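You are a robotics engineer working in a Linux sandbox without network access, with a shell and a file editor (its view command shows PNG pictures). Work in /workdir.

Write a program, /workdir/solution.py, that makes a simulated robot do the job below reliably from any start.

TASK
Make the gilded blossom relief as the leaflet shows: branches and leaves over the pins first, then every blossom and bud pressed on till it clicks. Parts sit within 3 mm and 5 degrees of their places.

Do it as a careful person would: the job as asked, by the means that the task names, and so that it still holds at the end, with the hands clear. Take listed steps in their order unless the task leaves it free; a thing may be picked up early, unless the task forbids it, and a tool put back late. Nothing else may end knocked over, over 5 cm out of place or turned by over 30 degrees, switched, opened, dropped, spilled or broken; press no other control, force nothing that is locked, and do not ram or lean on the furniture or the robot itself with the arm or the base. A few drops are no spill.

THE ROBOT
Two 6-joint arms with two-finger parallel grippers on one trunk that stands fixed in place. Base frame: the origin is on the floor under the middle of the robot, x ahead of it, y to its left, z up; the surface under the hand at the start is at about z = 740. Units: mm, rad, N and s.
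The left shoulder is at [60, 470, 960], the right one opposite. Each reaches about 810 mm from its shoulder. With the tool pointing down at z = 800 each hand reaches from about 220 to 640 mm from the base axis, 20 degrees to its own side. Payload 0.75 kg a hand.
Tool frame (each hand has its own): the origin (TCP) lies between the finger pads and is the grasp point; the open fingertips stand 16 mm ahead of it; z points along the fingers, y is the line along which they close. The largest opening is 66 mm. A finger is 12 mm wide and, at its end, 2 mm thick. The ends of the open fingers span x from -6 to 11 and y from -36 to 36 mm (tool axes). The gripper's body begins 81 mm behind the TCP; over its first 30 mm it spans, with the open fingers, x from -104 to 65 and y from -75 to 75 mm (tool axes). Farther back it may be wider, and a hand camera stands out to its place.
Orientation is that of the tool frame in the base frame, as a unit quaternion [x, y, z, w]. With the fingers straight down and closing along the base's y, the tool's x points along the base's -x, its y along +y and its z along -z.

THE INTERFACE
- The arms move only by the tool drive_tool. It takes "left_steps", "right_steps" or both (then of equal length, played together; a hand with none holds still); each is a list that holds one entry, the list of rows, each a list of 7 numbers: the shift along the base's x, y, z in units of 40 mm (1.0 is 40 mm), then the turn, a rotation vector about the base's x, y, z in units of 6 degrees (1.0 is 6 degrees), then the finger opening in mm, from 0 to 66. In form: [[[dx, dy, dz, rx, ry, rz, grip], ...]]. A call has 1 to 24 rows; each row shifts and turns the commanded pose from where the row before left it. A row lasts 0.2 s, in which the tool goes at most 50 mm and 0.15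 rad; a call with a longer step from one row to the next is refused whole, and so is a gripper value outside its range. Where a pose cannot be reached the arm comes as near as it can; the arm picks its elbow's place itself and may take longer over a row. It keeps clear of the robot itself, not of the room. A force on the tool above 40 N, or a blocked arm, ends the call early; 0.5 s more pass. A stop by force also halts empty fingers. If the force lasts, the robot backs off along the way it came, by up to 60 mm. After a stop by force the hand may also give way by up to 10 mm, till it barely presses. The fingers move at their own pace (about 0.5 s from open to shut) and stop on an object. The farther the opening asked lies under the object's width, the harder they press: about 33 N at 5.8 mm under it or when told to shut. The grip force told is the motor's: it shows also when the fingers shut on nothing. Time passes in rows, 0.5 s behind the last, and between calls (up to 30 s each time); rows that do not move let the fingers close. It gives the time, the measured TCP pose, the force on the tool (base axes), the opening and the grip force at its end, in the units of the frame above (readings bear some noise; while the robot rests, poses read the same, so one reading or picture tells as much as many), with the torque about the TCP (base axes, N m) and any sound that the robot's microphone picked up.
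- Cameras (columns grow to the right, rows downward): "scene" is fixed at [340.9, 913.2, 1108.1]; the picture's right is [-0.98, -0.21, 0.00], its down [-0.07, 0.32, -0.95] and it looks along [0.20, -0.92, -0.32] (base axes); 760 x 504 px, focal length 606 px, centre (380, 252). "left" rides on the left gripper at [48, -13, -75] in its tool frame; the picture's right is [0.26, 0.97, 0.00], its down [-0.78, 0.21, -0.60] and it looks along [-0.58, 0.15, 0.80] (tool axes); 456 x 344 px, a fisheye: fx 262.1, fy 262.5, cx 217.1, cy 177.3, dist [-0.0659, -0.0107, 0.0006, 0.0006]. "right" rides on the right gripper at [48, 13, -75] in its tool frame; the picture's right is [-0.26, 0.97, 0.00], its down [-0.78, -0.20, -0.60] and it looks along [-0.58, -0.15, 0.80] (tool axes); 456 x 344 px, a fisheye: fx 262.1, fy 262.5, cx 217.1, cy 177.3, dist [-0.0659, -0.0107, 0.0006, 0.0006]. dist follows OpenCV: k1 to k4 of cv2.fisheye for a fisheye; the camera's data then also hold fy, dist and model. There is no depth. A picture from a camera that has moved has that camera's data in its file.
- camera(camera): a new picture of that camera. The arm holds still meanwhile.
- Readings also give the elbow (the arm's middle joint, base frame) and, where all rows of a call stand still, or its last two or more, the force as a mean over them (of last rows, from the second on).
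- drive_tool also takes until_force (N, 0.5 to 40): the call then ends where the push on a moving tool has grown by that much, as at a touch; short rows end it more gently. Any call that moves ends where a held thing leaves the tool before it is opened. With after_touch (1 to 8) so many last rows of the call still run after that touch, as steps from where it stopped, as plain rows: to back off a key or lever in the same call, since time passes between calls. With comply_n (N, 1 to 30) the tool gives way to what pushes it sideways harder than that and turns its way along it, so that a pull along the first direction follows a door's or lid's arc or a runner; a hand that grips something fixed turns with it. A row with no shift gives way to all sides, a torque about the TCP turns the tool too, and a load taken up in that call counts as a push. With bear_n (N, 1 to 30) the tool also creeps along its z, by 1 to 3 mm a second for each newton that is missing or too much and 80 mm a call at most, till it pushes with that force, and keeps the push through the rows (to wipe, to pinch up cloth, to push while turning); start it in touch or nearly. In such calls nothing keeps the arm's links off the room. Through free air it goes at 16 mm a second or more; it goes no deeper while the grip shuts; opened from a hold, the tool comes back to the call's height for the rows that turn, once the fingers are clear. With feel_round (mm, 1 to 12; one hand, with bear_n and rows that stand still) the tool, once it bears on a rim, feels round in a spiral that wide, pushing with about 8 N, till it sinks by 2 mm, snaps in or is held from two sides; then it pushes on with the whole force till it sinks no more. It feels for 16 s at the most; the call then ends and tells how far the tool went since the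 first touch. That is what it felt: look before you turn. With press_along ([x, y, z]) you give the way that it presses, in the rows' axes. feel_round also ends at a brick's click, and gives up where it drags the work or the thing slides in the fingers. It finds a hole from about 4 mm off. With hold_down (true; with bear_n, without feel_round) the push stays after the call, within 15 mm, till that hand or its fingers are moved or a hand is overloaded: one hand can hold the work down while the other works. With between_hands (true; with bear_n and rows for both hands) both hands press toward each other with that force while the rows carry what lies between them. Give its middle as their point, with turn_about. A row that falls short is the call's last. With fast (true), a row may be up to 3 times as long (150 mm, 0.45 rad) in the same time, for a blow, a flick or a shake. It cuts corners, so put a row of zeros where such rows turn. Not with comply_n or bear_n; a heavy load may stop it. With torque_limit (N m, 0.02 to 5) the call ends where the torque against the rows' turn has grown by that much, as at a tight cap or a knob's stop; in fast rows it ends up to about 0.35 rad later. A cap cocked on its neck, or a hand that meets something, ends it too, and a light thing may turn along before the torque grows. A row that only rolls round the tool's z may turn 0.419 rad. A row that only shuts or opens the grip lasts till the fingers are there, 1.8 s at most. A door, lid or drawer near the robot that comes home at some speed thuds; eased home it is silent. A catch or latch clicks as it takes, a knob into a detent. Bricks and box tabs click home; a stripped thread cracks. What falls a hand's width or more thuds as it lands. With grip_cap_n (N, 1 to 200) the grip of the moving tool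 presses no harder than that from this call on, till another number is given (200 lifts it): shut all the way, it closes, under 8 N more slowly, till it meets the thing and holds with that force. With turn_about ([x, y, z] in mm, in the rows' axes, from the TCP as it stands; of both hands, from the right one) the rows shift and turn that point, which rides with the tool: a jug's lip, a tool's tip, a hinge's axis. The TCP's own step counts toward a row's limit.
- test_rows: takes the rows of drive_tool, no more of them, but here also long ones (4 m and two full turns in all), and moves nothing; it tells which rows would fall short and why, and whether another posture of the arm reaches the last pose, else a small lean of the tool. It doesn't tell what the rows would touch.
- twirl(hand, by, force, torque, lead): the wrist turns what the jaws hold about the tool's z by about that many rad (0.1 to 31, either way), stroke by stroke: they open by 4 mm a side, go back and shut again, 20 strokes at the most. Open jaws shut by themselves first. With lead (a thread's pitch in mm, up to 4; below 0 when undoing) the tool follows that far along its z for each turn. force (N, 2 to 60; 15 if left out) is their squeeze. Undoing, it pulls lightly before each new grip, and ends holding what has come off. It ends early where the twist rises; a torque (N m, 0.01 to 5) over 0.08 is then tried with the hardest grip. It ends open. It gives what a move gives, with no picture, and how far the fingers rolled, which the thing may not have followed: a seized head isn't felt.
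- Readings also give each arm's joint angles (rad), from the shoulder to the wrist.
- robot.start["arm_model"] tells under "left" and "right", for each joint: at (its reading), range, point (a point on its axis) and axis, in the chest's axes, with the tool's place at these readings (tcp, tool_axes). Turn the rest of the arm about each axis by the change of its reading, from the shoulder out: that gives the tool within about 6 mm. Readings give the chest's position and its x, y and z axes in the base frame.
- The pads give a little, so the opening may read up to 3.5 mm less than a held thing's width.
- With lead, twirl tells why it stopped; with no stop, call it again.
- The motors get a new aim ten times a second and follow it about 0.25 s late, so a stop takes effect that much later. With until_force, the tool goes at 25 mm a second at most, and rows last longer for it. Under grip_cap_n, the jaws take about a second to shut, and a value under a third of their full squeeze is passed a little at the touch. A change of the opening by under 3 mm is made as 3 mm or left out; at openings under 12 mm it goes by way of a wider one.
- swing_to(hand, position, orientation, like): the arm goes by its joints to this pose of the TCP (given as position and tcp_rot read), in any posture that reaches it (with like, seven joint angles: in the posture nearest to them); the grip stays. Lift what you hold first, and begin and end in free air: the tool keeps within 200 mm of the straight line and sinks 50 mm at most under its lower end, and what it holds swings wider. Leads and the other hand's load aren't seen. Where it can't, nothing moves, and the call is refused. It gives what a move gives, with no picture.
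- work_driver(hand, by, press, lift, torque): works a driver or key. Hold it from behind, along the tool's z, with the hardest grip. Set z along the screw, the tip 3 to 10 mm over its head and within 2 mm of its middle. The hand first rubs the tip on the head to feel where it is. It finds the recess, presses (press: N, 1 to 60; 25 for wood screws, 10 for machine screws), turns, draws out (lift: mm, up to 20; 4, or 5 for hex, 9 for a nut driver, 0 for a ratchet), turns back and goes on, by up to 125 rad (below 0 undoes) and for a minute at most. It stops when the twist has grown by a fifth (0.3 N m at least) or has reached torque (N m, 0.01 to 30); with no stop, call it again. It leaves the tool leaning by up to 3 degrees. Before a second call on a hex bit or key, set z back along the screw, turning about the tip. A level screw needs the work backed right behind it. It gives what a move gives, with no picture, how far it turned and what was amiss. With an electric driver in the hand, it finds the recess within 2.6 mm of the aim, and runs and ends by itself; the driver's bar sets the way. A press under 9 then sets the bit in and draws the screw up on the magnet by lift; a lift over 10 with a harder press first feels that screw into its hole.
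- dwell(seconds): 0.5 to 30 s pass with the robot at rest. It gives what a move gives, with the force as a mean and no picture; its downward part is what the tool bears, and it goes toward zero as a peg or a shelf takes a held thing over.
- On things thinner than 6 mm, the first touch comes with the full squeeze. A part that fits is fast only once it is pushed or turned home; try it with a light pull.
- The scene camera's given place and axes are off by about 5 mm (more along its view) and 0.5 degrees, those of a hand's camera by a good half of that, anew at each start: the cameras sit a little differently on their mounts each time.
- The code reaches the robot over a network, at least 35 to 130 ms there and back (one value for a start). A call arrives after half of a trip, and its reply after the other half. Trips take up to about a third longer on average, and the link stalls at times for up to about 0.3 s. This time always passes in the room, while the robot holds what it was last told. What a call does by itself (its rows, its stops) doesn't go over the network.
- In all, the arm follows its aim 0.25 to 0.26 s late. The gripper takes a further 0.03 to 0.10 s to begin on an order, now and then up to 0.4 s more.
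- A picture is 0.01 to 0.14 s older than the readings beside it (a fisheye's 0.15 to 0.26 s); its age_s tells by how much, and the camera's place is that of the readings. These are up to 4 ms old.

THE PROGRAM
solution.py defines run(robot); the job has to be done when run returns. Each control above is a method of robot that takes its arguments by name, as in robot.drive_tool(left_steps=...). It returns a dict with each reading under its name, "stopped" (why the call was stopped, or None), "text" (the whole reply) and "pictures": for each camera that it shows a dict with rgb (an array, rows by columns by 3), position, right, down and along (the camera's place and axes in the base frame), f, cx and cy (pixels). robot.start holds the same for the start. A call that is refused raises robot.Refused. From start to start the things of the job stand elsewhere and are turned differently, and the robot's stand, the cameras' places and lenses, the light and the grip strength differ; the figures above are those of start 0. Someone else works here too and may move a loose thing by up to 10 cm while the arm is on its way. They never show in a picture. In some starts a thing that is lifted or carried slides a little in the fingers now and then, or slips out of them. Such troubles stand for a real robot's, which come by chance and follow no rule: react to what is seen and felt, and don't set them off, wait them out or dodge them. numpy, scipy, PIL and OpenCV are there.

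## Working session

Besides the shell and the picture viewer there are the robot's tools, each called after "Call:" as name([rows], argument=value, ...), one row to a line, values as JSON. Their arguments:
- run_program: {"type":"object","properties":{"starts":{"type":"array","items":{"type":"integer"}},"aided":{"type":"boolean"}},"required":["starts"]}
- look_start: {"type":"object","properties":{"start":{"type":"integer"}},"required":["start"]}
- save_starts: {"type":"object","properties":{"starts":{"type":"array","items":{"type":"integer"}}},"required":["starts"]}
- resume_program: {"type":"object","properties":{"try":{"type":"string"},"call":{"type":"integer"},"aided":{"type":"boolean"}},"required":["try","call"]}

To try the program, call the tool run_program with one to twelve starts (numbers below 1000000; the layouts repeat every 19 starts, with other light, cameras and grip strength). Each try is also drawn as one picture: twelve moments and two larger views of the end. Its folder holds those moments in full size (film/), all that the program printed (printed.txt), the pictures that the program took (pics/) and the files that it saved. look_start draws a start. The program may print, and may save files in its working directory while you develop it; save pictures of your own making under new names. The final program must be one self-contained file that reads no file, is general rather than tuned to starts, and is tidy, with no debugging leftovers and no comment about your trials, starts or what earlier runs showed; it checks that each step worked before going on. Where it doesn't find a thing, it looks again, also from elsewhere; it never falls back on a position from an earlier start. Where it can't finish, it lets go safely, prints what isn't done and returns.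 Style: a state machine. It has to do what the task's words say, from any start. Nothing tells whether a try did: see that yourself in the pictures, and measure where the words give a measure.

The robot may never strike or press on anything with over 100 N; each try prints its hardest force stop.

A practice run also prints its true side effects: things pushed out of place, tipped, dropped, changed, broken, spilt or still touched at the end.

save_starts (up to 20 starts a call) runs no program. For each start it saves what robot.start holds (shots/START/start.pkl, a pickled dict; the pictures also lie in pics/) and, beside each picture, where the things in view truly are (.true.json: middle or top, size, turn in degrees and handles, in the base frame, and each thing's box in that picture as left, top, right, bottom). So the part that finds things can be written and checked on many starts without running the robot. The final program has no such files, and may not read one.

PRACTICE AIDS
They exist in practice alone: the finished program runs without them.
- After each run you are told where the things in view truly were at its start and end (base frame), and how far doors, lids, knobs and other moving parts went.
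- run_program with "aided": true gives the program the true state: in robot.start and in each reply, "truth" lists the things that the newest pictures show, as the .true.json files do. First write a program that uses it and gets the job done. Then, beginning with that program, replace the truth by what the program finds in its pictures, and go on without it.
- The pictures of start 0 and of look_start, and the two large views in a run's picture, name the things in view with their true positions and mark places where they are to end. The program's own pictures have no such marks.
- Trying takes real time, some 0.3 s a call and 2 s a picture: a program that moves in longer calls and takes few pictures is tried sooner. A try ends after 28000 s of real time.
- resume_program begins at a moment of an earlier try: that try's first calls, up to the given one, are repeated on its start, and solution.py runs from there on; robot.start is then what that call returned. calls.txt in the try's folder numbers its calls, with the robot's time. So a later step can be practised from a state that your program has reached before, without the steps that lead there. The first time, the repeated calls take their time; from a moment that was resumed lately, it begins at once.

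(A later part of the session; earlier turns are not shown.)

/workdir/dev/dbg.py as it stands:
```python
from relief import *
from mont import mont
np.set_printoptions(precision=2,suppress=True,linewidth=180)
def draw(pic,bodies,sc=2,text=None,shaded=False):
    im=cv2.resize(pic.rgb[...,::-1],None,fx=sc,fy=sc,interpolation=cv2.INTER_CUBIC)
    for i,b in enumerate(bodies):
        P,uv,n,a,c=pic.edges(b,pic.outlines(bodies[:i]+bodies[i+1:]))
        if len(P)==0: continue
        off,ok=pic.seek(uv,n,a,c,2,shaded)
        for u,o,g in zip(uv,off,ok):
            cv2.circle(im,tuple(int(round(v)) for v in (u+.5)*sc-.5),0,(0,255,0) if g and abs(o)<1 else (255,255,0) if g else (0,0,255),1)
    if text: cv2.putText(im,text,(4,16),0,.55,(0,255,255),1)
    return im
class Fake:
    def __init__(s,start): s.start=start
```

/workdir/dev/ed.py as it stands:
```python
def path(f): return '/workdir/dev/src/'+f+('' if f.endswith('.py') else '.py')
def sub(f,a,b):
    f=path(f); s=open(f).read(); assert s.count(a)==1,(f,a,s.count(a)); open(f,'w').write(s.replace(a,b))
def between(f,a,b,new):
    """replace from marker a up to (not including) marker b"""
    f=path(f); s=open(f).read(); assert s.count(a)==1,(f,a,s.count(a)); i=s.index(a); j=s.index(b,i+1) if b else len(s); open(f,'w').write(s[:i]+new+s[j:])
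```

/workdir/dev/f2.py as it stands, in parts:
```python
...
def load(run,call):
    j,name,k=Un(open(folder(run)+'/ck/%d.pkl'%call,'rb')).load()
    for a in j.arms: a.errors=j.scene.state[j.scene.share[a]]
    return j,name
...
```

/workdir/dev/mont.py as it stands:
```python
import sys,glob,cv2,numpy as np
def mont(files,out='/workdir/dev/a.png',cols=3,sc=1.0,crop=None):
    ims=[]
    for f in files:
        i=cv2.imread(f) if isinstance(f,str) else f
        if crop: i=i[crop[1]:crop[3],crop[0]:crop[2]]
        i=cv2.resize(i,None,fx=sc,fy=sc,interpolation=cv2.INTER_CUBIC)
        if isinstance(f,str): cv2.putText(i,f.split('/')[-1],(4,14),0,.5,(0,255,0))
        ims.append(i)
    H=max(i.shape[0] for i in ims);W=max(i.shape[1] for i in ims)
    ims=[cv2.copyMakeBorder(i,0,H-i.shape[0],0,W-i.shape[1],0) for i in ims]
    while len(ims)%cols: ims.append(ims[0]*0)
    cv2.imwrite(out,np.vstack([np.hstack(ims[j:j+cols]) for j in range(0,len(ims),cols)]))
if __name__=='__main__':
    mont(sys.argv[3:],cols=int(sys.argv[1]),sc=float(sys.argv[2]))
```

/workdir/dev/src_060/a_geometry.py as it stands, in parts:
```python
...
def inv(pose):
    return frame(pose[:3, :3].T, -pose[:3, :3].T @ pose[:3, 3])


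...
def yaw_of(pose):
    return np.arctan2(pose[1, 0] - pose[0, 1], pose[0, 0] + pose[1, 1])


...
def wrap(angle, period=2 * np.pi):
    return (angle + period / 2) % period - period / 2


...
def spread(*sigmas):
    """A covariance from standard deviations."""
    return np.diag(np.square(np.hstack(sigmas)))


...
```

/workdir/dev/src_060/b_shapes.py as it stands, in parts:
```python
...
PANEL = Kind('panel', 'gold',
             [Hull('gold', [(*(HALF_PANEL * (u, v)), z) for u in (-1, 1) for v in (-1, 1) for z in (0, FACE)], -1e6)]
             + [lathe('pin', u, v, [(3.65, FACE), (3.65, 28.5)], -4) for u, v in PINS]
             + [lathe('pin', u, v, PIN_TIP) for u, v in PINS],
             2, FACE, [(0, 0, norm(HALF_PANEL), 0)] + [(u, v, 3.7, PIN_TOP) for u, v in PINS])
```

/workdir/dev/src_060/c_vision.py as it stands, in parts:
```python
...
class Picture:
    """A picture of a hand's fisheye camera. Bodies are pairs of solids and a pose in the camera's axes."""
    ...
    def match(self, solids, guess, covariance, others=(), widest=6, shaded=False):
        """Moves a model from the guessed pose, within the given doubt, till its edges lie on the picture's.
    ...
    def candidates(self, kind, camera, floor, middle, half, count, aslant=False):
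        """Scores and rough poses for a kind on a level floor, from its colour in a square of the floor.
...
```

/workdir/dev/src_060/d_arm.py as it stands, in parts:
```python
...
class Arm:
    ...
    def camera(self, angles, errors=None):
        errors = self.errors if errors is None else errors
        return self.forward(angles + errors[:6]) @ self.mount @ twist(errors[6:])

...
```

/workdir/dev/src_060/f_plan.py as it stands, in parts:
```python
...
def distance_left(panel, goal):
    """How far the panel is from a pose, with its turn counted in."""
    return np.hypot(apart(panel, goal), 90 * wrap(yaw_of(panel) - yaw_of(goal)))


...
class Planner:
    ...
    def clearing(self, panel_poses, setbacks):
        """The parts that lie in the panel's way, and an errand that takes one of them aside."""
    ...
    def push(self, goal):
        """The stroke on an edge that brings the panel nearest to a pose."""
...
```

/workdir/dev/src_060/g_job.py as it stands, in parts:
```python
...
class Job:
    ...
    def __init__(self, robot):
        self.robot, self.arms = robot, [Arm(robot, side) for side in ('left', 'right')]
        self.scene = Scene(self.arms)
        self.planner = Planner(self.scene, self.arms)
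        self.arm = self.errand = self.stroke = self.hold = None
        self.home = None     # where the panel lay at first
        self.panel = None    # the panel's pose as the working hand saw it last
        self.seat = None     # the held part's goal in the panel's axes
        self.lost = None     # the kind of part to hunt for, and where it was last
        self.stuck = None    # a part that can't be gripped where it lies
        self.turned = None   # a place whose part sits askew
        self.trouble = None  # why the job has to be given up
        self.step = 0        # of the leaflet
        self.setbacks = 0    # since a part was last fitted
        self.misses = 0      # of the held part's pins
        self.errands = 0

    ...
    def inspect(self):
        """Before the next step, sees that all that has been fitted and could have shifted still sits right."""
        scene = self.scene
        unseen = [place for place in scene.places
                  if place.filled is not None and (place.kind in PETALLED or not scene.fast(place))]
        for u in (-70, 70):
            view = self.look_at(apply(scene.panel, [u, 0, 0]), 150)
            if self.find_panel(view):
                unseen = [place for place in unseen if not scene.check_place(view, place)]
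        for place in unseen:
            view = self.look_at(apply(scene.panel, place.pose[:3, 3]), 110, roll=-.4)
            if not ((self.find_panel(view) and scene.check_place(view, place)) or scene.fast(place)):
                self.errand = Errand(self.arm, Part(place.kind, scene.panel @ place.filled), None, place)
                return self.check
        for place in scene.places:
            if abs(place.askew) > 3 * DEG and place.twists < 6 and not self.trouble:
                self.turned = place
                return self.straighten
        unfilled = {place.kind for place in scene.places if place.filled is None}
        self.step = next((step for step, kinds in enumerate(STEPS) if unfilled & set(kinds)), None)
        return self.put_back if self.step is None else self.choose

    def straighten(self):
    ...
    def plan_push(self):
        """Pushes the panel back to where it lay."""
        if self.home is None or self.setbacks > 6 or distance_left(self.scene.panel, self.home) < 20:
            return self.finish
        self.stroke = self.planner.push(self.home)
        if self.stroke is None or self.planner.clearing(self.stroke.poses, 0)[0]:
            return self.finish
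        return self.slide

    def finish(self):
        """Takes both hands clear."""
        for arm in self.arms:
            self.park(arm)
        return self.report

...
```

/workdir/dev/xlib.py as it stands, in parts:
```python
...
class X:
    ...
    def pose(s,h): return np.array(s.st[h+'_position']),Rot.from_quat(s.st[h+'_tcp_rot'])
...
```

```bash
cd /workdir/dev; grep -n "def slide" -A48 src/g_job.py; grep -n "class Stroke" -B2 -A60 src/f_plan.py; grep -n "def push" -A50 src/f_plan.py; P=../runs/060_start427/pics; python3 mont.py 3 1 $P/1366_right.png $P/1386_right.png $P/1389_right.png $P/1406_right.png $P/1409_right.png $P/1424_right.png
```

```text
339:    def slide(self):
340-        """Pulls or pushes the panel by one stroke and sees where it has got to."""
341-        stroke, scene = self.stroke, self.scene
342-        arm, before = stroke.arm, stroke.poses[0]
343-        after = self.plan_pull if stroke.pinched else self.plan_push
344-        self.use(arm)
345-        arm.grip = OPEN
346-        view = None if stroke.pinched else self.look_at(before[:2, 3], 160)
347-        self.travel(shift(0, 0, CLEAR) @ before @ stroke.tool)
348-        if not self.find_panel(view or self.look()) or distance_left(self.panel, before) > 12:
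349-            return self.setback(after)
350-        if self.home is None:
351-            self.home = scene.panel
352-        tool, arm.grip = self.panel @ stroke.tool, stroke.opening
353-        if not (self.settle(shift(0, 0, 22) @ tool, 2) and self.settle(tool, 1.5)):
354-            return self.setback(after)
355-        arm.set_grip(0)
356-        move = stroke.move * (1 + stroke.gap / norm(stroke.move))
357-        for share in [*np.linspace(0, 1, int(norm(move) / STRIDE) + 2)[1:], 1]:
358-            miss = arm.miss(shift(move * share) @ tool)
359-            slipped = not 3 < arm.opening < 10 if stroke.pinched else miss[2] < -6
360-            if arm.halted or slipped or norm(miss) > 50:
361-                break
362-            if not stroke.pinched:  # bearing down on the panel's edge would lock it on the table
363-                miss[2] = max(miss[2], GIVE * (arm.force[2] - 12), 0)
364-            arm.nudge(miss * min(1, 25 / norm(miss)), free=False)
365-        arm.press(0)
366-        gone = -arm.miss(tool) - (move - stroke.move)
367-        if stroke.pinched:
368-            arm.set_grip(stroke.opening)
369-        else:
370-            arm.nudge(-4 * move / norm(move))
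371-        scene.loosen_panel(8, .08, slid(before, stroke.handle, gone)[-1])
372-        self.rise(CLEAR + 20)
373-        self.find_panel(self.look_at(scene.panel[:2, 3], 160))
374-        scene.carry_along(before)
375-        return after if distance_left(scene.panel, stroke.poses[-1]) < norm(move) / 2 else self.setback(after)
376-
377-    def choose(self):
378-        """Picks the next errand of the leaflet's current step."""
379-        if self.giving_up():
380-            return self.put_back
381-        waiting = [[place for place in self.scene.places if place.kind is kind and place.filled is None]
382-                   for kind in STEPS[self.step]]
383-        if not any(waiting):
384-            return self.inspect
385-        for places in filter(None, waiting):
386-            self.errand = self.planner.fitting(places, self.setbacks)
387-            if self.errand:
164-
165-
166:class Stroke:
167-    """An arm leads a point of the panel along a line: a pin between the fingers, or an edge before them."""
168-
169-    def __init__(self, arm, tool, handle, move, panel, pinched):
170-        self.arm, self.tool, self.handle, self.move, self.pinched = arm, inv(panel) @ tool, handle, move, pinched
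171-        self.opening, self.gap = (PIN_OPENING, 0) if pinched else (0, PUSH_GAP)
172-        self.poses = slid(panel, handle, move)
173-
174-
175-def slid(panel, handle, move):
176-    """The panel's poses while one point of it is led along a straight line."""
177-    poses = [panel]
178-    for _ in range(10):
179-        lever, step = poses[-1][:2, :2] @ handle, move[:2] / 10
180-        turn = (lever[0] * step[1] - lever[1] * step[0]) / (100 ** 2 + lever @ lever)
181-        poses.append(shift(*(step - turn * np.array([-lever[1], lever[0]])), 0) @ poses[-1] @ frame(rz(turn)))
182-    return poses
183-
184-
185-def distance_left(panel, goal):
186-    """How far the panel is from a pose, with its turn counted in."""
187-    return np.hypot(apart(panel, goal), 90 * wrap(yaw_of(panel) - yaw_of(goal)))
188-
189-
190-def gap_to_panel(discs, poses):
191-    points = np.c_[discs[:, :2], np.zeros(len(discs))]
192-    return min((norm(np.maximum(abs(apply(inv(pose), points)[:, :2]) - HALF_PANEL, 0)) - discs[:, 2]).min()
193-               for pose in poses)
194-
195-
196-def gap_to_stand(points):
197-    return np.maximum(points[:, 0] - STAND_FRONT, points[:, 2] - STAND_TOP).min()
198-
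199-
200-def stand_off(arm, tool, height):
201-    """A pose over a grip, drawn back along the fingers where the stand and the wrist allow, with the part in view."""
202-    for back in np.linspace(.7 * height, 0, 5):
203-        pose = shift(0, 0, height - back) @ tool @ shift(0, 0, -back / max(-tool[2, 2], .6))
204-        roll, pitch = arm.angles_for(pose)[3:5]
205-        if gap_to_stand(apply(pose, OPEN_HAND)) > 8 and abs(roll) < 1.9 and pitch > .25:
206-            break
207-    return pose
208-
209-
210-class Planner:
211-    """Weighs tool poses by the arm's comfort and the room round the hand."""
212-
213-    def __init__(self, scene, arms):
214-        self.scene, self.arms = scene, arms
215-        self.chance = np.random.default_rng(0)
216-
217-    def shuffle(self, setbacks):
218-        """A random cost that grows with the setbacks, so that other ways get their turn."""
219-        return self.chance.uniform(0, min(setbacks, 8))
220-
221-    def columns(self, *without):
222-        """All that stands up from the table or the panel, as covering discs."""
223-        scene = self.scene
224-        things = [(part.kind, part.pose) for part in scene.parts if part not in without]
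225-        things += [(place.kind, scene.panel @ place.filled) for place in scene.places
226-                   if place.filled is not None and place not in without]
448:    def push(self, goal):
449-        """The stroke on an edge that brings the panel nearest to a pose."""
450-        panel, ways = self.scene.panel, []
451-        wanted = (inv(panel) @ goal)[:2, 3]
452-        for inward, along in np.array([[(0, 1), (1, 0)], [(1, 0), (0, 1)], [(-1, 0), (0, 1)]]):
453-            ahead, normal = max(wanted @ inward, 0), panel[:3, :2] @ inward
454-            moves = fan(ahead * normal + np.clip(wanted @ along, -.4 * ahead, .4 * ahead) * panel[:3, :2] @ along, 80)
455-            for share in np.linspace(-.8, .8, 17):
456-                handle = (share * along - inward) * HALF_PANEL
457-                start = apply(panel, [*handle, 11]) - (PUSH_GAP + 8) * normal
458-                ways += [(handle, move, start, normal) for move in moves if move @ normal > .9 * norm(move)]
459-        return self.best_stroke(ways, goal, False)
460-
461-    def best_stroke(self, ways, goal, pinched):
462-        """Ways are a handle, its move, where the fingertips start, and the line along which they had best close."""
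463-        panel, columns, best, least = self.scene.panel, self.columns(), None, np.inf
464-        lefts = [distance_left(slid(panel, *way[:2])[-1], goal) for way in ways]
465-        if pinched:
466-            opening, least_room, skew_cost, skews = PIN_OPENING, .5, 20, (0, .4, -.4)
467-        else:
468-            opening, least_room, skew_cost, skews = 0, 5, 0, (0, .5, 1, 1.5, -.5, -1, -1.5)
469-        for left, (handle, move, start, line) in sorted(zip(lefts, ways), key=first):
470-            if left > min(least, distance_left(panel, goal) - 6):
471-                break
472-            along = heading_of(line)
473-            for arm, side, skew, tilt in product(self.arms, (1, -1), skews, TILTS[:5]):
474-                grip = Grip(start + 3 * UP, along + side * np.pi / 2 + skew, tilt, start[2], 0, skew_cost * skew ** 2)
475-                tools = [grip.tool, shift(move) @ grip.tool]
476-                cost = left + 2 * (grip.cost + sum(self.strain(arm, tool) for tool in tools))
477-                if (cost < least and self.room(grip.tool, opening, columns) > least_room
478-                        and gap_to_stand(apply(tools[1], hand_points(opening))) > 8):
479-                    best, least = Stroke(arm, grip.tool, handle, move, panel, pinched), cost
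480-        return best
481-
482-
483-def fan(move, longest):
484-    """Level moves about a wanted one."""
485-    move = move * (1, 1, 0)
486-    return [rz(turn) @ move * min(share, longest / (norm(move) + 1e-6))
487-            for turn in (0, .15, -.15, .3, -.3) for share in {1, 1 if norm(move) > longest else .7}]
```

View /workdir/dev/a.png

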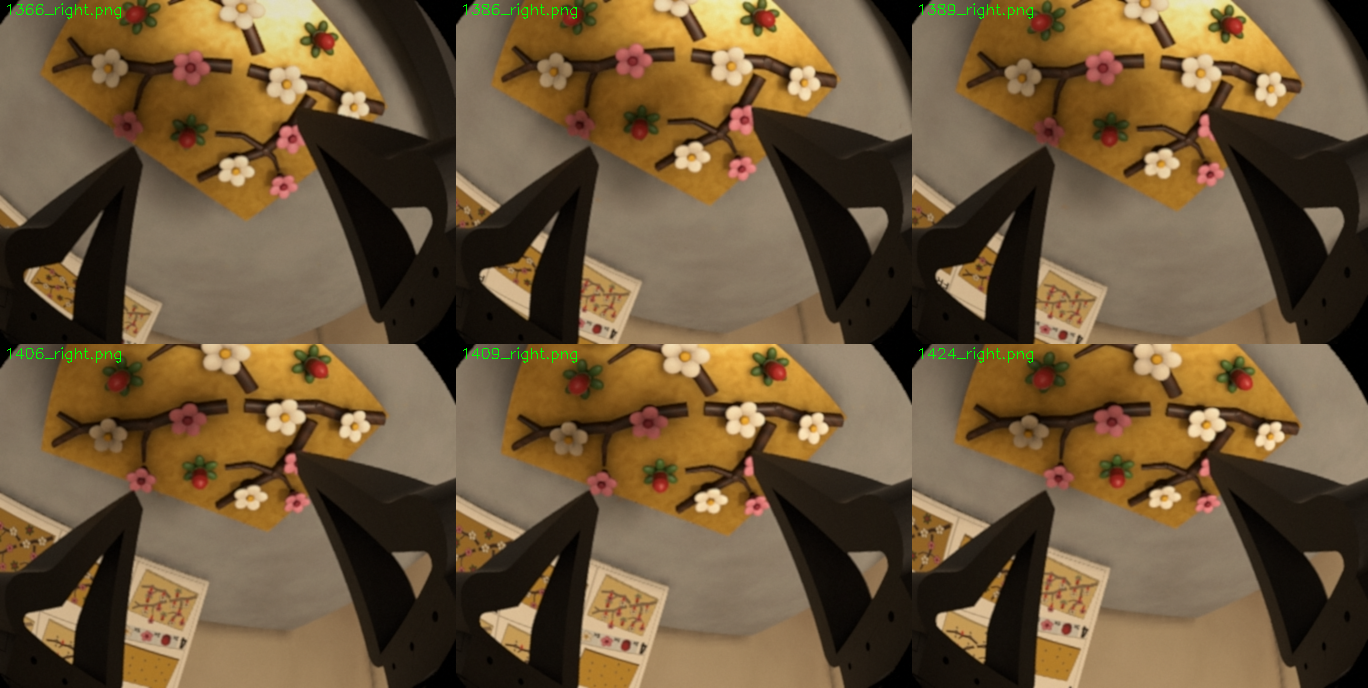

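```bash
cd /workdir; cp solution.py dev/solution_060.py; cat > solution.py <<'E'
import numpy as np
from PIL import Image
def run(robot):
    s=robot.start
    for k in ('clock','right_position','right_tcp_rot','right_wrist_force','right_width','stopped'): print(k,s.get(k))
    for c in ('scene','right'):
        r=robot.camera(camera=c)
        for t in r.get('truth') or []:
            if t['name'] in('leaf rosette','gilded panel'): print(c,t['name'],t['centre'],t['yaw'],t.get('tilt'))
E
```

```text
(no output)
```

Call:
resume_program(try="060_start427", call=1354, aided=true)

```text
start 427: the program ran to its end; ended at 1611 s after 2 calls; force stops 0; side effects: relief panel is still touched; picture: runs/061_start427/film.png
truly, at the start (base frame, mm): gilded panel middle [494.0, 41.0, 758.0], turned -95.0 degrees; thick branch middle [314.0, 287.0, 744.0], turned -86.0 degrees; long branch middle [641.0, 328.0, 744.0], turned -108.0 degrees; forked branch middle [444.0, 442.0, 744.0], turned -90.0 degrees; bent branch middle [478.0, 300.0, 744.0], turned -103.0 degrees; leaf rosette middle [677.0, 177.0, 744.0], turned -80.0 degrees; leaf rosette middle [696.0, 241.0, 744.0], turned -37.0 degrees; leaf rosette middle [728.0, 326.0, 744.0], turned -71.0 degrees; white blossom middle [325.0, -106.0, 747.0], turned -75.0 degrees; white blossom middle [425.0, -167.0, 747.0], turned -39.0 degrees; white blossom middle [629.0, -312.0, 747.0], turned -54.0 degrees; white blossom middle [466.0, -403.0, 747.0], turned 7.0 degrees; white blossom middle [655.0, -149.0, 747.0], turned 25.0 degrees; pink blossom middle [459.0, -293.0, 747.0], turned 103.0 degrees; pink blossom middle [551.0, -256.0, 747.0], turned 94.0 degrees; pink blossom middle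 [575.0, -172.0, 747.0], turned 127.0 degrees
truly, at the end (base frame, mm): gilded panel middle [489.0, 38.0, 758.0], turned -91.0 degrees; thick branch middle [429.0, 119.0, 764.0], turned -91.0 degrees; long branch middle [527.0, -26.0, 764.0], turned -91.0 degrees; forked branch middle [515.0, 115.0, 764.0], turned -91.0 degrees; bent branch middle [446.0, -23.0, 764.0], turned -90.0 degrees; leaf rosette middle [488.0, -48.0, 764.0], turned 78.0 degrees; leaf rosette middle [402.0, 78.0, 764.0], turned -90.0 degrees; leaf rosette middle [549.0, 57.0, 764.0], turned -90.0 degrees; white blossom middle [455.0, 83.0, 776.0], turned -18.0 degrees; white blossom middle [434.0, 13.0, 776.0], turned -19.0 degrees; white blossom middle [420.0, 144.0, 776.0], turned 54.0 degrees; white blossom middle [538.0, -37.0, 776.0], turned 125.0 degrees; white blossom middle [545.0, 112.0, 776.0], turned 126.0 degrees; pink blossom middle [497.0, 18.0, 776.0], turned -163.0 degrees; pink blossom middle [485.0, 126.0, 776.0], turned 125.0 degrees; pink blossom middle [526.0, 162.0, 776.0], turned -162.0 degrees
clock 1610.4
right_position [408.2, -119.4, 767.9]
right_tcp_rot [-0.312, 0.95, -0.03, -0.007]
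right_wrist_force [-4.2, -10.8, 5.6]
right_width 0.0
stopped None
scene gilded panel [489.0, 38.0, 758.0] -91.0 0
scene leaf rosette [488.0, -48.0, 764.0] 78.0 0
scene leaf rosette [402.0, 78.0, 764.0] -90.0 0
scene leaf rosette [549.0, 57.0, 764.0] -90.0 0
right gilded panel [489.0, 38.0, 758.0] -91.0 0
right leaf rosette [488.0, -48.0, 764.0] 78.0 0
right leaf rosette [402.0, 78.0, 764.0] -90.0 0
right leaf rosette [549.0, 57.0, 764.0] -90.0 0
```

```bash
cd /workdir; ls runs/061_start427 runs/061_start427/pics; sed -n 1340,1362p runs/060_start427/calls.txt; grep -n "def route" -A32 dev/src/d_arm.py; grep -n "def move" -A42 dev/src/d_arm.py; grep -n "def photograph" -A14 dev/src/d_arm.py; grep -n "def nudge" -A32 dev/src/d_arm.py
```

```text
runs/061_start427:
calls.txt
film
film.png
pics
printed.txt
solution.py

runs/061_start427/pics:
1420_scene.json
1420_scene.png
1421_right.json
1421_right.png
1340 1592.6 s drive_tool
1341 1594.3 s drive_tool
1342 1594.4 s camera
1343 1595.2 s drive_tool
1344 1596.6 s drive_tool
1345 1596.7 s camera
1346 1597.4 s drive_tool
1347 1600.2 s drive_tool
1348 1602.2 s drive_tool
1349 1603.3 s drive_tool
1350 1604.1 s drive_tool
1351 1605.7 s drive_tool
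1352 1607.0 s drive_tool
1353 1608.8 s drive_tool
1354 1610.4 s drive_tool
1355 1611.3 s drive_tool
1356 1612.5 s drive_tool
1357 1613.7 s drive_tool
1358 1614.8 s drive_tool
1359 1617.2 s drive_tool
1360 1617.2 s camera
1361 1618.0 s drive_tool
1362 1623.2 s drive_tool
171:    def route(self, goal, points):
172-        """Poses on the joints' straight way to a goal, lifted so that the given points of the tool don't dip."""
173-        start, end = self.angles, self.angles_for(goal)
174-        tools = [self.tool(angles) for angles in np.linspace(start, end, int(abs(end - start).max() / .08) + 2)]
175-        lows = np.array([apply(tool, points)[:, 2].min() for tool in tools])
176-        lifts = np.maximum(np.linspace(lows[0], lows[-1], len(lows)) - lows, 0)
177-        return [shift(0, 0, lift) @ tool for lift, tool in zip(lifts, tools)][1:]
178-
179-    def find_fingers(self, picture):
180-        """Learns how the camera sits on the hand. A fit that has caught on a finger's hollow shows by its roll."""
181-        wedges, doubt, fits = finger_solids(self.opening)[:2], spread([.007] * 3, [3] * 3), []
182-        for offset in product((0, -6, 6), repeat=3):
183-            match = picture.match(wedges, inv(self.mount) @ shift(*offset), doubt, widest=16)
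184-            error = untwist(self.mount @ match.pose)
185-            fits.append((match.score - 6 * abs(error[2]), error))
186-        self.finger_fits.append(max(fits, key=first)[1])
187-        self.fingers = inv(self.mount) @ twist(np.median(self.finger_fits, 0))
188-
189-    def photograph(self):
190-        reply = self.robot.camera(camera=self.side)
191-        self.clicked |= 'snap' in reply['text']
192-        self.drive([])
193-        return Picture(reply['pictures'][self.side])
194-
195-
134:    def move(self, tools, pace=45, free=True):
135-        """Goes through true tool poses, with the joints' sag and slack allowed for."""
136-        aims, path = [], [self.angles] + [self.angles_for(tool) for tool in tools]
137-        for before, goal in zip(path, path[1:]):
138-            sag, slack = self.springs(goal)
139-            aims.append(goal + sag + slack * np.clip((goal - before) / .003, -1, 1))
140-        self.drive(aims, pace)
141-        if free and not self.halted:
142-            self.learn(path[-2], [.2, .6, .5, .3, .5, .3])
143-
144-    def nudge(self, step, point=TIP, free=True):
145-        """Shifts a point of the tool a little. The aim isn't turned, as the arm follows turns only in jerks."""
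146-        effect, before = self.shifts(point), self.angles
147-        cause = np.linalg.solve(self.slopes(before), np.vstack([np.zeros((3, 3)), self.tool()[:3, :3].T]))
148-        sag, slack = self.springs(self.angles)
149-        lag, order = np.clip(self.aim - self.angles - sag, -slack, slack), np.zeros(3)
150-        for _ in range(100):
151-            wound = lag + cause @ order
152-            order += .4 * (step - effect @ (wound - np.clip(wound, -slack, slack)))
153-        self.drive([self.backward(shift(order) @ self.forward(self.aim))], 5)
154-        if free and not self.halted:
155-            self.learn(before, .8)
156-
157-    def press(self, force, point=TIP):
158-        """Winds the joints up so that a point of the tool pushes straight down; a force of 0 unwinds them."""
159-        windup = -force * self.shifts(point)[2] / STIFFNESS
160-        sag, slack = self.springs(self.angles)
161-        aim = self.angles + sag + windup + np.clip(windup, -slack, slack)
162-        self.drive([(self.aim + aim) / 2, aim])
163-
164-    def set_grip(self, opening):
165-        self.grip = min(opening, OPEN)
166-        self.drive([])
167-
168-    def miss(self, goal, point=TIP):
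169-        return apply(goal, point) - apply(self.tool(), point)
170-
171-    def route(self, goal, points):
172-        """Poses on the joints' straight way to a goal, lifted so that the given points of the tool don't dip."""
173-        start, end = self.angles, self.angles_for(goal)
174-        tools = [self.tool(angles) for angles in np.linspace(start, end, int(abs(end - start).max() / .08) + 2)]
175-        lows = np.array([apply(tool, points)[:, 2].min() for tool in tools])
176-        lifts = np.maximum(np.linspace(lows[0], lows[-1], len(lows)) - lows, 0)
189:    def photograph(self):
190-        reply = self.robot.camera(camera=self.side)
191-        self.clicked |= 'snap' in reply['text']
192-        self.drive([])
193-        return Picture(reply['pictures'][self.side])
194-
195-
144:    def nudge(self, step, point=TIP, free=True):
145-        """Shifts a point of the tool a little. The aim isn't turned, as the arm follows turns only in jerks."""
146-        effect, before = self.shifts(point), self.angles
147-        cause = np.linalg.solve(self.slopes(before), np.vstack([np.zeros((3, 3)), self.tool()[:3, :3].T]))
148-        sag, slack = self.springs(self.angles)
149-        lag, order = np.clip(self.aim - self.angles - sag, -slack, slack), np.zeros(3)
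150-        for _ in range(100):
151-            wound = lag + cause @ order
152-            order += .4 * (step - effect @ (wound - np.clip(wound, -slack, slack)))
153-        self.drive([self.backward(shift(order) @ self.forward(self.aim))], 5)
154-        if free and not self.halted:
155-            self.learn(before, .8)
156-
157-    def press(self, force, point=TIP):
158-        """Winds the joints up so that a point of the tool pushes straight down; a force of 0 unwinds them."""
159-        windup = -force * self.shifts(point)[2] / STIFFNESS
160-        sag, slack = self.springs(self.angles)
161-        aim = self.angles + sag + windup + np.clip(windup, -slack, slack)
162-        self.drive([(self.aim + aim) / 2, aim])
163-
164-    def set_grip(self, opening):
165-        self.grip = min(opening, OPEN)
166-        self.drive([])
167-
168-    def miss(self, goal, point=TIP):
169-        return apply(goal, point) - apply(self.tool(), point)
170-
171-    def route(self, goal, points):
172-        """Poses on the joints' straight way to a goal, lifted so that the given points of the tool don't dip."""
173-        start, end = self.angles, self.angles_for(goal)
174-        tools = [self.tool(angles) for angles in np.linspace(start, end, int(abs(end - start).max() / .08) + 2)]
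175-        lows = np.array([apply(tool, points)[:, 2].min() for tool in tools])
176-        lifts = np.maximum(np.linspace(lows[0], lows[-1], len(lows)) - lows, 0)
```

Call:
resume_program(try="060_start427", call=1350, aided=true)

```text
start 427: the program ran to its end; ended at 1604 s after 2 calls; force stops 0; side effects: none; picture: runs/062_start427/film.png
truly, at the start (base frame, mm): gilded panel middle [494.0, 41.0, 758.0], turned -95.0 degrees; thick branch middle [314.0, 287.0, 744.0], turned -86.0 degrees; long branch middle [641.0, 328.0, 744.0], turned -108.0 degrees; forked branch middle [444.0, 442.0, 744.0], turned -90.0 degrees; bent branch middle [478.0, 300.0, 744.0], turned -103.0 degrees; leaf rosette middle [677.0, 177.0, 744.0], turned -80.0 degrees; leaf rosette middle [696.0, 241.0, 744.0], turned -37.0 degrees; leaf rosette middle [728.0, 326.0, 744.0], turned -71.0 degrees; white blossom middle [325.0, -106.0, 747.0], turned -75.0 degrees; white blossom middle [425.0, -167.0, 747.0], turned -39.0 degrees; white blossom middle [629.0, -312.0, 747.0], turned -54.0 degrees; white blossom middle [466.0, -403.0, 747.0], turned 7.0 degrees; white blossom middle [655.0, -149.0, 747.0], turned 25.0 degrees; pink blossom middle [459.0, -293.0, 747.0], turned 103.0 degrees; pink blossom middle [551.0, -256.0, 747.0], turned 94.0 degrees; pink blossom middle [575.0, -172.0, 747.0], turned 127.0 degrees
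truly, at the end (base frame, mm): gilded panel middle [481.0, 4.0, 758.0], turned -87.0 degrees; thick branch middle [416.0, 82.0, 764.0], turned -87.0 degrees; long branch middle [522.0, -57.0, 764.0], turned -87.0 degrees; forked branch middle [502.0, 83.0, 764.0], turned -87.0 degrees; bent branch middle [442.0, -58.0, 764.0], turned -87.0 degrees; leaf rosette middle [484.0, -81.0, 764.0], turned 92.0 degrees; leaf rosette middle [392.0, 39.0, 764.0], turned -87.0 degrees; leaf rosette middle [539.0, 27.0, 764.0], turned -86.0 degrees; white blossom middle [444.0, 47.0, 776.0], turned -14.0 degrees; white blossom middle [427.0, -24.0, 776.0], turned -16.0 degrees; white blossom middle [406.0, 106.0, 776.0], turned 57.0 degrees; white blossom middle [534.0, -68.0, 776.0], turned 129.0 degrees; white blossom middle [532.0, 82.0, 776.0], turned 130.0 degrees; pink blossom middle [490.0, -16.0, 776.0], turned -160.0 degrees; pink blossom middle [472.0, 92.0, 776.0], turned 128.0 degrees; pink blossom middle [511.0, 131.0, 776.0], turned -159.0 degrees
clock 1604.1
right_position [406.2, -166.6, 767.2]
right_tcp_rot [-0.324, 0.946, -0.023, -0.002]
right_wrist_force [-0.2, -0.1, 2.8]
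right_width 0.0
stopped None
scene gilded panel [481.0, 4.0, 758.0] -87.0 0
scene leaf rosette [484.0, -81.0, 764.0] 92.0 0
scene leaf rosette [392.0, 39.0, 764.0] -87.0 0
scene leaf rosette [539.0, 27.0, 764.0] -86.0 0
right gilded panel [481.0, 4.0, 758.0] -87.0 0
right leaf rosette [484.0, -81.0, 764.0] 92.0 0
right leaf rosette [392.0, 39.0, 764.0] -87.0 0
right leaf rosette [539.0, 27.0, 764.0] -86.0 0
```

Call:
resume_program(try="060_start427", call=1352, aided=true)

```text
start 427: the program ran to its end; ended at 1607 s after 2 calls; force stops 0; side effects: relief panel is still touched; picture: runs/063_start427/film.png
truly, at the start (base frame, mm): gilded panel middle [494.0, 41.0, 758.0], turned -95.0 degrees; thick branch middle [314.0, 287.0, 744.0], turned -86.0 degrees; long branch middle [641.0, 328.0, 744.0], turned -108.0 degrees; forked branch middle [444.0, 442.0, 744.0], turned -90.0 degrees; bent branch middle [478.0, 300.0, 744.0], turned -103.0 degrees; leaf rosette middle [677.0, 177.0, 744.0], turned -80.0 degrees; leaf rosette middle [696.0, 241.0, 744.0], turned -37.0 degrees; leaf rosette middle [728.0, 326.0, 744.0], turned -71.0 degrees; white blossom middle [325.0, -106.0, 747.0], turned -75.0 degrees; white blossom middle [425.0, -167.0, 747.0], turned -39.0 degrees; white blossom middle [629.0, -312.0, 747.0], turned -54.0 degrees; white blossom middle [466.0, -403.0, 747.0], turned 7.0 degrees; white blossom middle [655.0, -149.0, 747.0], turned 25.0 degrees; pink blossom middle [459.0, -293.0, 747.0], turned 103.0 degrees; pink blossom middle [551.0, -256.0, 747.0], turned 94.0 degrees; pink blossom middle [575.0, -172.0, 747.0], turned 127.0 degrees
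truly, at the end (base frame, mm): gilded panel middle [483.0, 9.0, 758.0], turned -87.0 degrees; thick branch middle [419.0, 86.0, 764.0], turned -87.0 degrees; long branch middle [525.0, -52.0, 764.0], turned -87.0 degrees; forked branch middle [505.0, 88.0, 764.0], turned -87.0 degrees; bent branch middle [444.0, -54.0, 764.0], turned -87.0 degrees; leaf rosette middle [394.0, 44.0, 764.0], turned -87.0 degrees; white blossom middle [446.0, 52.0, 776.0], turned -14.0 degrees; white blossom middle [430.0, -19.0, 776.0], turned -16.0 degrees; white blossom middle [408.0, 110.0, 776.0], turned 58.0 degrees; white blossom middle [537.0, -63.0, 776.0], turned 129.0 degrees; white blossom middle [534.0, 87.0, 776.0], turned 130.0 degrees; pink blossom middle [474.0, 97.0, 776.0], turned 128.0 degrees; pink blossom middle [513.0, 135.0, 776.0], turned -159.0 degrees; pink blossom middle [570.0, -17.0, 776.0], turned -160.0 degrees; red bud middle [395.0, 44.0, 778.0], turned -50.0 degrees; leaflet middle [838.0, -36.0, 873.0], turned -96.0 degrees
clock 1607.0
right_position [410.9, -153.6, 766.7]
right_tcp_rot [-0.316, 0.948, -0.029, -0.013]
right_wrist_force [-10.5, -14.7, 8.1]
right_width 0.0
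stopped None
scene gilded panel [483.0, 9.0, 758.0] -87.0 0
scene leaf rosette [394.0, 44.0, 764.0] -87.0 0
right gilded panel [483.0, 9.0, 758.0] -87.0 0
right leaf rosette [394.0, 44.0, 764.0] -87.0 0
```

```bash
cd /workdir; grep -n "def drive" -A42 dev/src/d_arm.py; cd dev; python3 mont.py 2 1 ../runs/062_start427/pics/*right.png ../runs/061_start427/pics/*right.png
```

```text
111:    def drive(self, aims, pace=45):
112-        """Leads the joints' aim through the given angles, by at most `pace` mm in a row, and rests."""
113-        rows, pose = [], self.forward(self.aim)
114-        for aim in aims:
115-            goal = self.forward(np.r_[aim[0], min(aim[1], self.lowest - .003), aim[2:]])
116-            move, turn = goal[:3, 3] - pose[:3, 3], logm(goal[:3, :3] @ pose[:3, :3].T)
117-            count = int(max(norm(move) / pace, norm(turn) / .14)) + 1
118-            rows += [(np.r_[move / count / 40, turn / count / (6 * DEG), self.grip].tolist(),
119-                      frame(expm(turn * k / count) @ pose[:3, :3], pose[:3, 3] + move * k / count))
120-                     for k in range(1, count + 1)]
121-            pose = goal
122-        rows.append(([0.] * 6 + [float(self.grip)], pose))
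123-        for begin in range(0, len(rows), 24):
124-            batch = rows[begin:begin + 24]
125-            reply = self.robot.drive_tool(**{self.side + '_steps': [[row for row, _ in batch]]})
126-            self.read(reply)
127-            self.aim, self.parked = self.backward(batch[-1][1]), False
128-            self.clicked |= 'snap' in reply['text']
129-            self.halted = bool(reply['stopped']) or 'out of reach' in reply['text']
130-            if self.halted:
131-                self.aim = self.angles
132-                break
133-
134-    def move(self, tools, pace=45, free=True):
135-        """Goes through true tool poses, with the joints' sag and slack allowed for."""
136-        aims, path = [], [self.angles] + [self.angles_for(tool) for tool in tools]
137-        for before, goal in zip(path, path[1:]):
138-            sag, slack = self.springs(goal)
139-            aims.append(goal + sag + slack * np.clip((goal - before) / .003, -1, 1))
140-        self.drive(aims, pace)
141-        if free and not self.halted:
142-            self.learn(path[-2], [.2, .6, .5, .3, .5, .3])
143-
144-    def nudge(self, step, point=TIP, free=True):
145-        """Shifts a point of the tool a little. The aim isn't turned, as the arm follows turns only in jerks."""
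146-        effect, before = self.shifts(point), self.angles
147-        cause = np.linalg.solve(self.slopes(before), np.vstack([np.zeros((3, 3)), self.tool()[:3, :3].T]))
148-        sag, slack = self.springs(self.angles)
149-        lag, order = np.clip(self.aim - self.angles - sag, -slack, slack), np.zeros(3)
150-        for _ in range(100):
151-            wound = lag + cause @ order
152-            order += .4 * (step - effect @ (wound - np.clip(wound, -slack, slack)))
153-        self.drive([self.backward(shift(order) @ self.forward(self.aim))], 5)
```

View /workdir/dev/a.png

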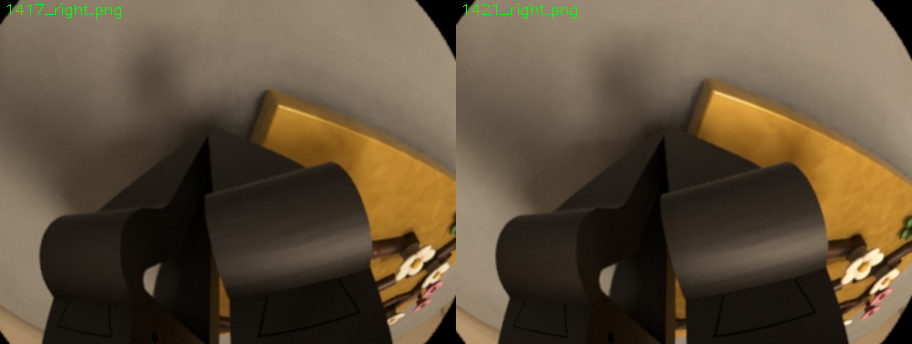

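```bash
cd /workdir/dev; grep -n "def turning" -A24 src/f_plan.py; grep -n "def fast" -A10 src/e_scene.py; grep -n "^TILTS\|^FAR_REACH\|^TIGHT\|^REACH" src/*.py; sed -n 322,338p src/g_job.py; sed -n 385,400p src/g_job.py
```

```text
310:    def turning(self, place):
311-        """An arm, a grip and the tool's pose in the part's axes, with which the part on a place can be turned back."""
312-        pose, columns, ways = self.scene.panel @ place.filled, self.columns(place), []
313-        for arm, grip, turn in product(self.arms, grips_for(place.kind), place.kind.turns):
314-            tools = [pose @ frame(rz(yaw)) @ turn @ grip.tool for yaw in (0, -place.askew)]
315-            cost = grip.cost + max(self.cost(arm, tool, grip, columns) for tool in tools)
316-            ways.append((cost + 2 * self.shuffle(place.twists - 1), arm, grip, turn @ grip.tool))
317-        cost, *way = min(ways, key=first)
318-        return way if cost < np.inf else None
319-
320-    def righting(self, setbacks):
321-        """An errand that sets a tumbled part upright, or else lays it where that can be done."""
322-        for part in self.scene.tumbled():
323-            take, put = self.taking(part, setbacks), np.array([[grip.righting for grip in grips_for(part.kind)]] * 2)
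324-            if (take + put).min() < take.min() + put.min() + 25:
325-                return self.errand(part, take + put)
326-            errand = self.detour(part, take, put, [self.scene.panel])
327-            if errand:
328-                return errand
329-        return None
330-
331-    def detour(self, part, take, put, panel_poses):
332-        """An errand to a spot from which the part can be taken again with one of the grips that `put` allows."""
333-        if take.min() == np.inf or put.min() == np.inf:
334-            return None
292:    def fast(self, place):
293-        """Whether the part on a place has clicked home, or lies under one that has."""
294-        return any(other.clicked and place.sits_on(other.pose[:2, 3]) for other in self.places)
295-
296-    def tumbled(self):
297-        return [part for part in self.parts if part.kind is not part.kind.upright]
298-
299-    def find_parts(self, view, middle, kinds=KINDS, half=240):
300-        """Updates the list of loose parts from a square of the table; gives those that were seen."""
301-        picture, camera, found = view.picture, view.camera, []
302-        panel = [(PANEL.solids[:1], inv(camera) @ self.panel)]
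src/d_arm.py:4:REACH = 592.  # of the wrist, from the shoulder
src/f_plan.py:3:TILTS = np.array([0, 10, 18, 25, 32, 38, 44, 49]) * DEG
src/f_plan.py:7:TIGHT = 100  # the cost of a pose that is only a last resort
        if self.giving_up():
            return self.choose
        self.errand = self.planner.righting(self.setbacks)
        if self.errand:
            return self.pick
        goal, begun = flat(*WORK_POSE[:2], self.scene.table, WORK_POSE[2]), self.seat is not None
        if distance_left(self.scene.panel, goal) < (40 if begun and self.setbacks < 3 else 20):
            return self.choose
        self.stroke = self.planner.pull(goal)
        if self.stroke is None:
            return self.choose
        way = self.stroke.poses + way_between(self.stroke.poses[-1], goal)
        in_the_way, self.errand = self.planner.clearing(way, self.setbacks)
        if self.errand:
            return self.pick
        return self.setback(self.choose) if in_the_way else self.slide

        for places in filter(None, waiting):
            self.errand = self.planner.fitting(places, self.setbacks)
            if self.errand:
                return self.pick
        self.use(self.nearer_arm(self.scene.panel[:3, 3]))
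        self.find_panel()
        if self.missing():
            return self.setback(self.search)
        stuck = [part for part in self.scene.parts if part.kind.upright in STEPS[self.step]]
        self.stuck = stuck[self.setbacks % len(stuck)]
        return self.drag

    def drag(self):
        """Draws a part that can't be gripped out of its corner, or nearer to the arm, and looks for it anew."""
        part = self.stuck
        way = self.planner.dragging(part)
```

```bash
cd /workdir/dev; cat > z5.py <<'E'
"""panel position over time from a run's pictures"""
import sys,glob,json,os
from dbg import *
run=sys.argv[1]; lo=int(sys.argv[2]); hi=int(sys.argv[3])
fs=sorted(glob.glob('../runs/%s/pics/*t.png'%run),key=lambda f:int(os.path.basename(f).split('_')[0]))
for f in fs:
    n=int(os.path.basename(f).split('_')[0])
    if not lo<=n<=hi: continue
    d=json.load(open(f[:-3]+'json')); d['rgb']=cv2.imread(f)[...,::-1]; p=Picture(d); cam=p.told
    poses=[pose@t for _,pose in p.candidates(PANEL,cam,740,(450,0),280,2) for t in PANEL.turns]
    ms=[p.match(PANEL.solids,inv(cam)@P,spread(.06,.06,.1,15,15,10),widest=24) for P in poses if abs(wrap(yaw_of(P)+np.pi/2))<1]
    if not ms: continue
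    m=max(ms,key=lambda m:m.merit)
    if m.score>.5 and m.agreeing>60: print(os.path.basename(f).ljust(15),'%.2f'%m.score,(cam@m.pose)[:2,3].round(),'camera',cam[:3,3].round(),flush=True)
E
python3 z5.py 060_start431 0 160; ls ../runs/060_start431/film
```

```text
004_left.png    0.97 [537.  19.] camera [ 402.   71. 1054.]
008_left.png    0.87 [531.  18.] camera [476. 107. 936.]
012_left.png    0.86 [538.  14.] camera [417.  14. 926.]
016_left.png    0.91 [530.  14.] camera [444. 119. 892.]
021_right.png   0.92 [535.  19.] camera [ 437. -109. 1053.]
025_right.png   0.92 [534.  16.] camera [474. -93. 935.]
029_right.png   0.89 [532.  18.] camera [415.   6. 925.]
033_right.png   0.88 [532.  15.] camera [444. -97. 906.]
048_right.png   0.86 [534.  17.] camera [ 296. -135. 1025.]
065_left.png    0.80 [530.  14.] camera [ 302.  146. 1026.]
069_left.png    0.97 [522.  22.] camera [552. 242. 967.]
084_left.png    0.89 [531.  19.] camera [489. 114. 955.]
088_left.png    0.97 [519.   6.] camera [220. 285. 996.]
00_0s.png
01_50s.png
02_120s.png
03_177s.png
04_272s.png
05_417s.png
06_637s.png
07_824s.png
08_1013s.png
09_1183s.png
10_1457s.png
11_1741s.png
```

```bash
cd /workdir/dev; python3 z5.py 060_start431 88 330; F=../runs/060_start431/film; python3 mont.py 3 .6 $F/00* $F/02* $F/03* $F/04* $F/05* $F/11*; ls ../runs/060_start431/pics | grep png | sort -n | sed -n 14,60p | tr '\n' ' '
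```

```text
088_left.png    0.97 [519.   6.] camera [220. 285. 996.]
180_left.png    0.98 [450.  43.] camera [438.  56. 881.]
183_left.png    0.54 [431.  38.] camera [295. 282. 901.]
209_left.png    0.87 [451.  40.] camera [345.  61. 902.]
229_left.png    0.86 [347. -17.] camera [305.  22. 977.]
268_left.png    0.67 [342. -24.] camera [246.  61. 895.]
282_left.png    0.86 [350. -23.] camera [307. -22. 872.]
044_right.png 048_right.png 053_left.png 057_left.png 061_left.png 065_left.png 069_left.png 072_left.png 077_left.png 081_left.png 084_left.png 088_left.png 093_right.png 096_right.png 106_right.png 118_right.png 121_right.png 126_right.png 133_right.png 147_right.png 150_right.png 153_right.png 162_right.png 174_right.png 180_left.png 183_left.png 186_left.png 194_left.png 205_left.png 209_left.png 229_left.png 233_left.png 236_left.png 243_left.png 246_left.png 262_left.png 268_left.png 272_left.png 275_left.png 282_left.png 288_left.png 304_left.png 311_left.png 314_left.png 317_left.png 325_left.png 329_left.png 
```

View /workdir/dev/a.png

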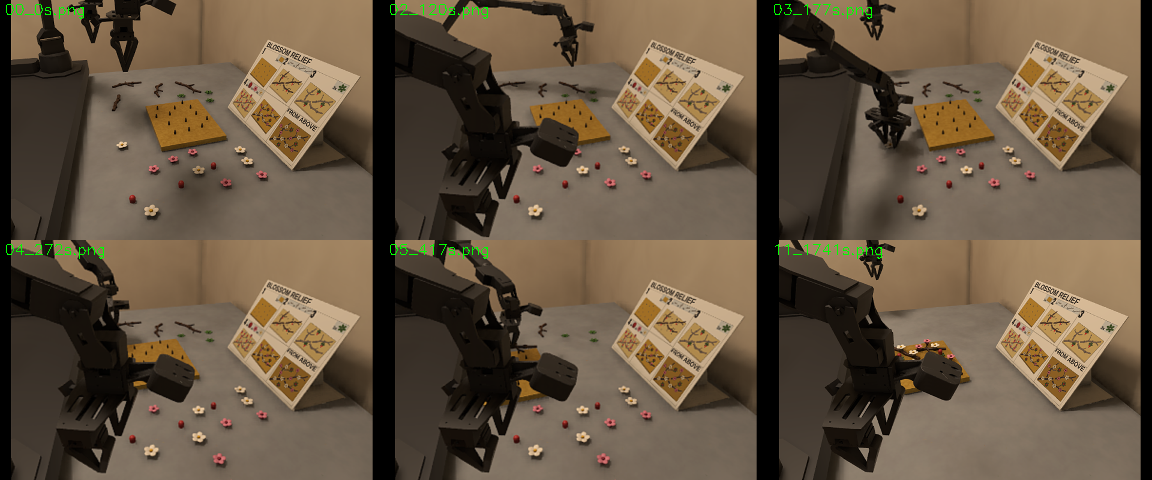

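```bash
cd /workdir/dev; python3 - <<'E'
from ed import *
sub('g_job','''        self.step = 0        # of the leaflet
''','''        self.pushed = False  # whether the panel has been pushed back
        self.step = 0        # of the leaflet
''')
sub('g_job','''        """Before the next step, sees that all that has been fitted and could have shifted still sits right."""''',
'''        """After each step and at the end, sees that all that has been fitted and could have shifted sits right."""''')
sub('g_job','''        return self.put_back if self.step is None else self.choose
''','''        return self.choose if self.step is not None else self.finish if self.pushed else self.put_back
''')
between('g_job','''        if self.home is None or self.setbacks > 6 or''','''    def finish(self):''','''        if self.home is not None and self.setbacks <= 6 and distance_left(self.scene.panel, self.home) > 20:
            self.stroke = self.planner.push(self.home)
            if self.stroke and not self.planner.clearing(self.stroke.poses, 0)[0]:
                return self.slide
        self.pushed = True
        return self.finish if self.trouble else self.inspect

''')
E
grep -n "def put_back" -A32 src/g_job.py; cat ed.py
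```

```text
678:    def put_back(self):
679-        self.setbacks = 0
680-        return self.plan_push
681-
682-    def plan_push(self):
683-        """Pushes the panel back to where it lay."""
684-        if self.home is not None and self.setbacks <= 6 and distance_left(self.scene.panel, self.home) > 20:
685-            self.stroke = self.planner.push(self.home)
686-            if self.stroke and not self.planner.clearing(self.stroke.poses, 0)[0]:
687-                return self.slide
688-        self.pushed = True
689-        return self.finish if self.trouble else self.inspect
690-
691-    def finish(self):
692-        """Takes both hands clear."""
693-        for arm in self.arms:
694-            self.park(arm)
695-        return self.report
696-
697-    def report(self):
698-        faults = []
699-        for place in self.scene.places:
700-            if place.filled is None or (place.kind in CLICKING and not place.clicked):
701-                faults.append('the %s is not fitted' % place)
702-            elif abs(place.askew) > 5 * DEG:
703-                faults.append('the %s sits askew' % place)
704-        if self.home is not None and distance_left(self.scene.panel, self.home) > 45:
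705-            faults.append('the panel is not back where it lay')
706-        print('Not done: %s.' % '; '.join(filter(None, [self.trouble] + faults)) if faults else 'The relief is made.')
707-
708-
709-def run(robot):
710-    Job(robot).run()
def path(f): return '/workdir/dev/src/'+f+('' if f.endswith('.py') else '.py')
def sub(f,a,b):
    f=path(f); s=open(f).read(); assert s.count(a)==1,(f,a,s.count(a)); open(f,'w').write(s.replace(a,b))
def between(f,a,b,new):
    """replace from marker a up to (not including) marker b"""
    f=path(f); s=open(f).read(); assert s.count(a)==1,(f,a,s.count(a)); i=s.index(a); j=s.index(b,i+1) if b else len(s); open(f,'w').write(s[:i]+new+s[j:])
```

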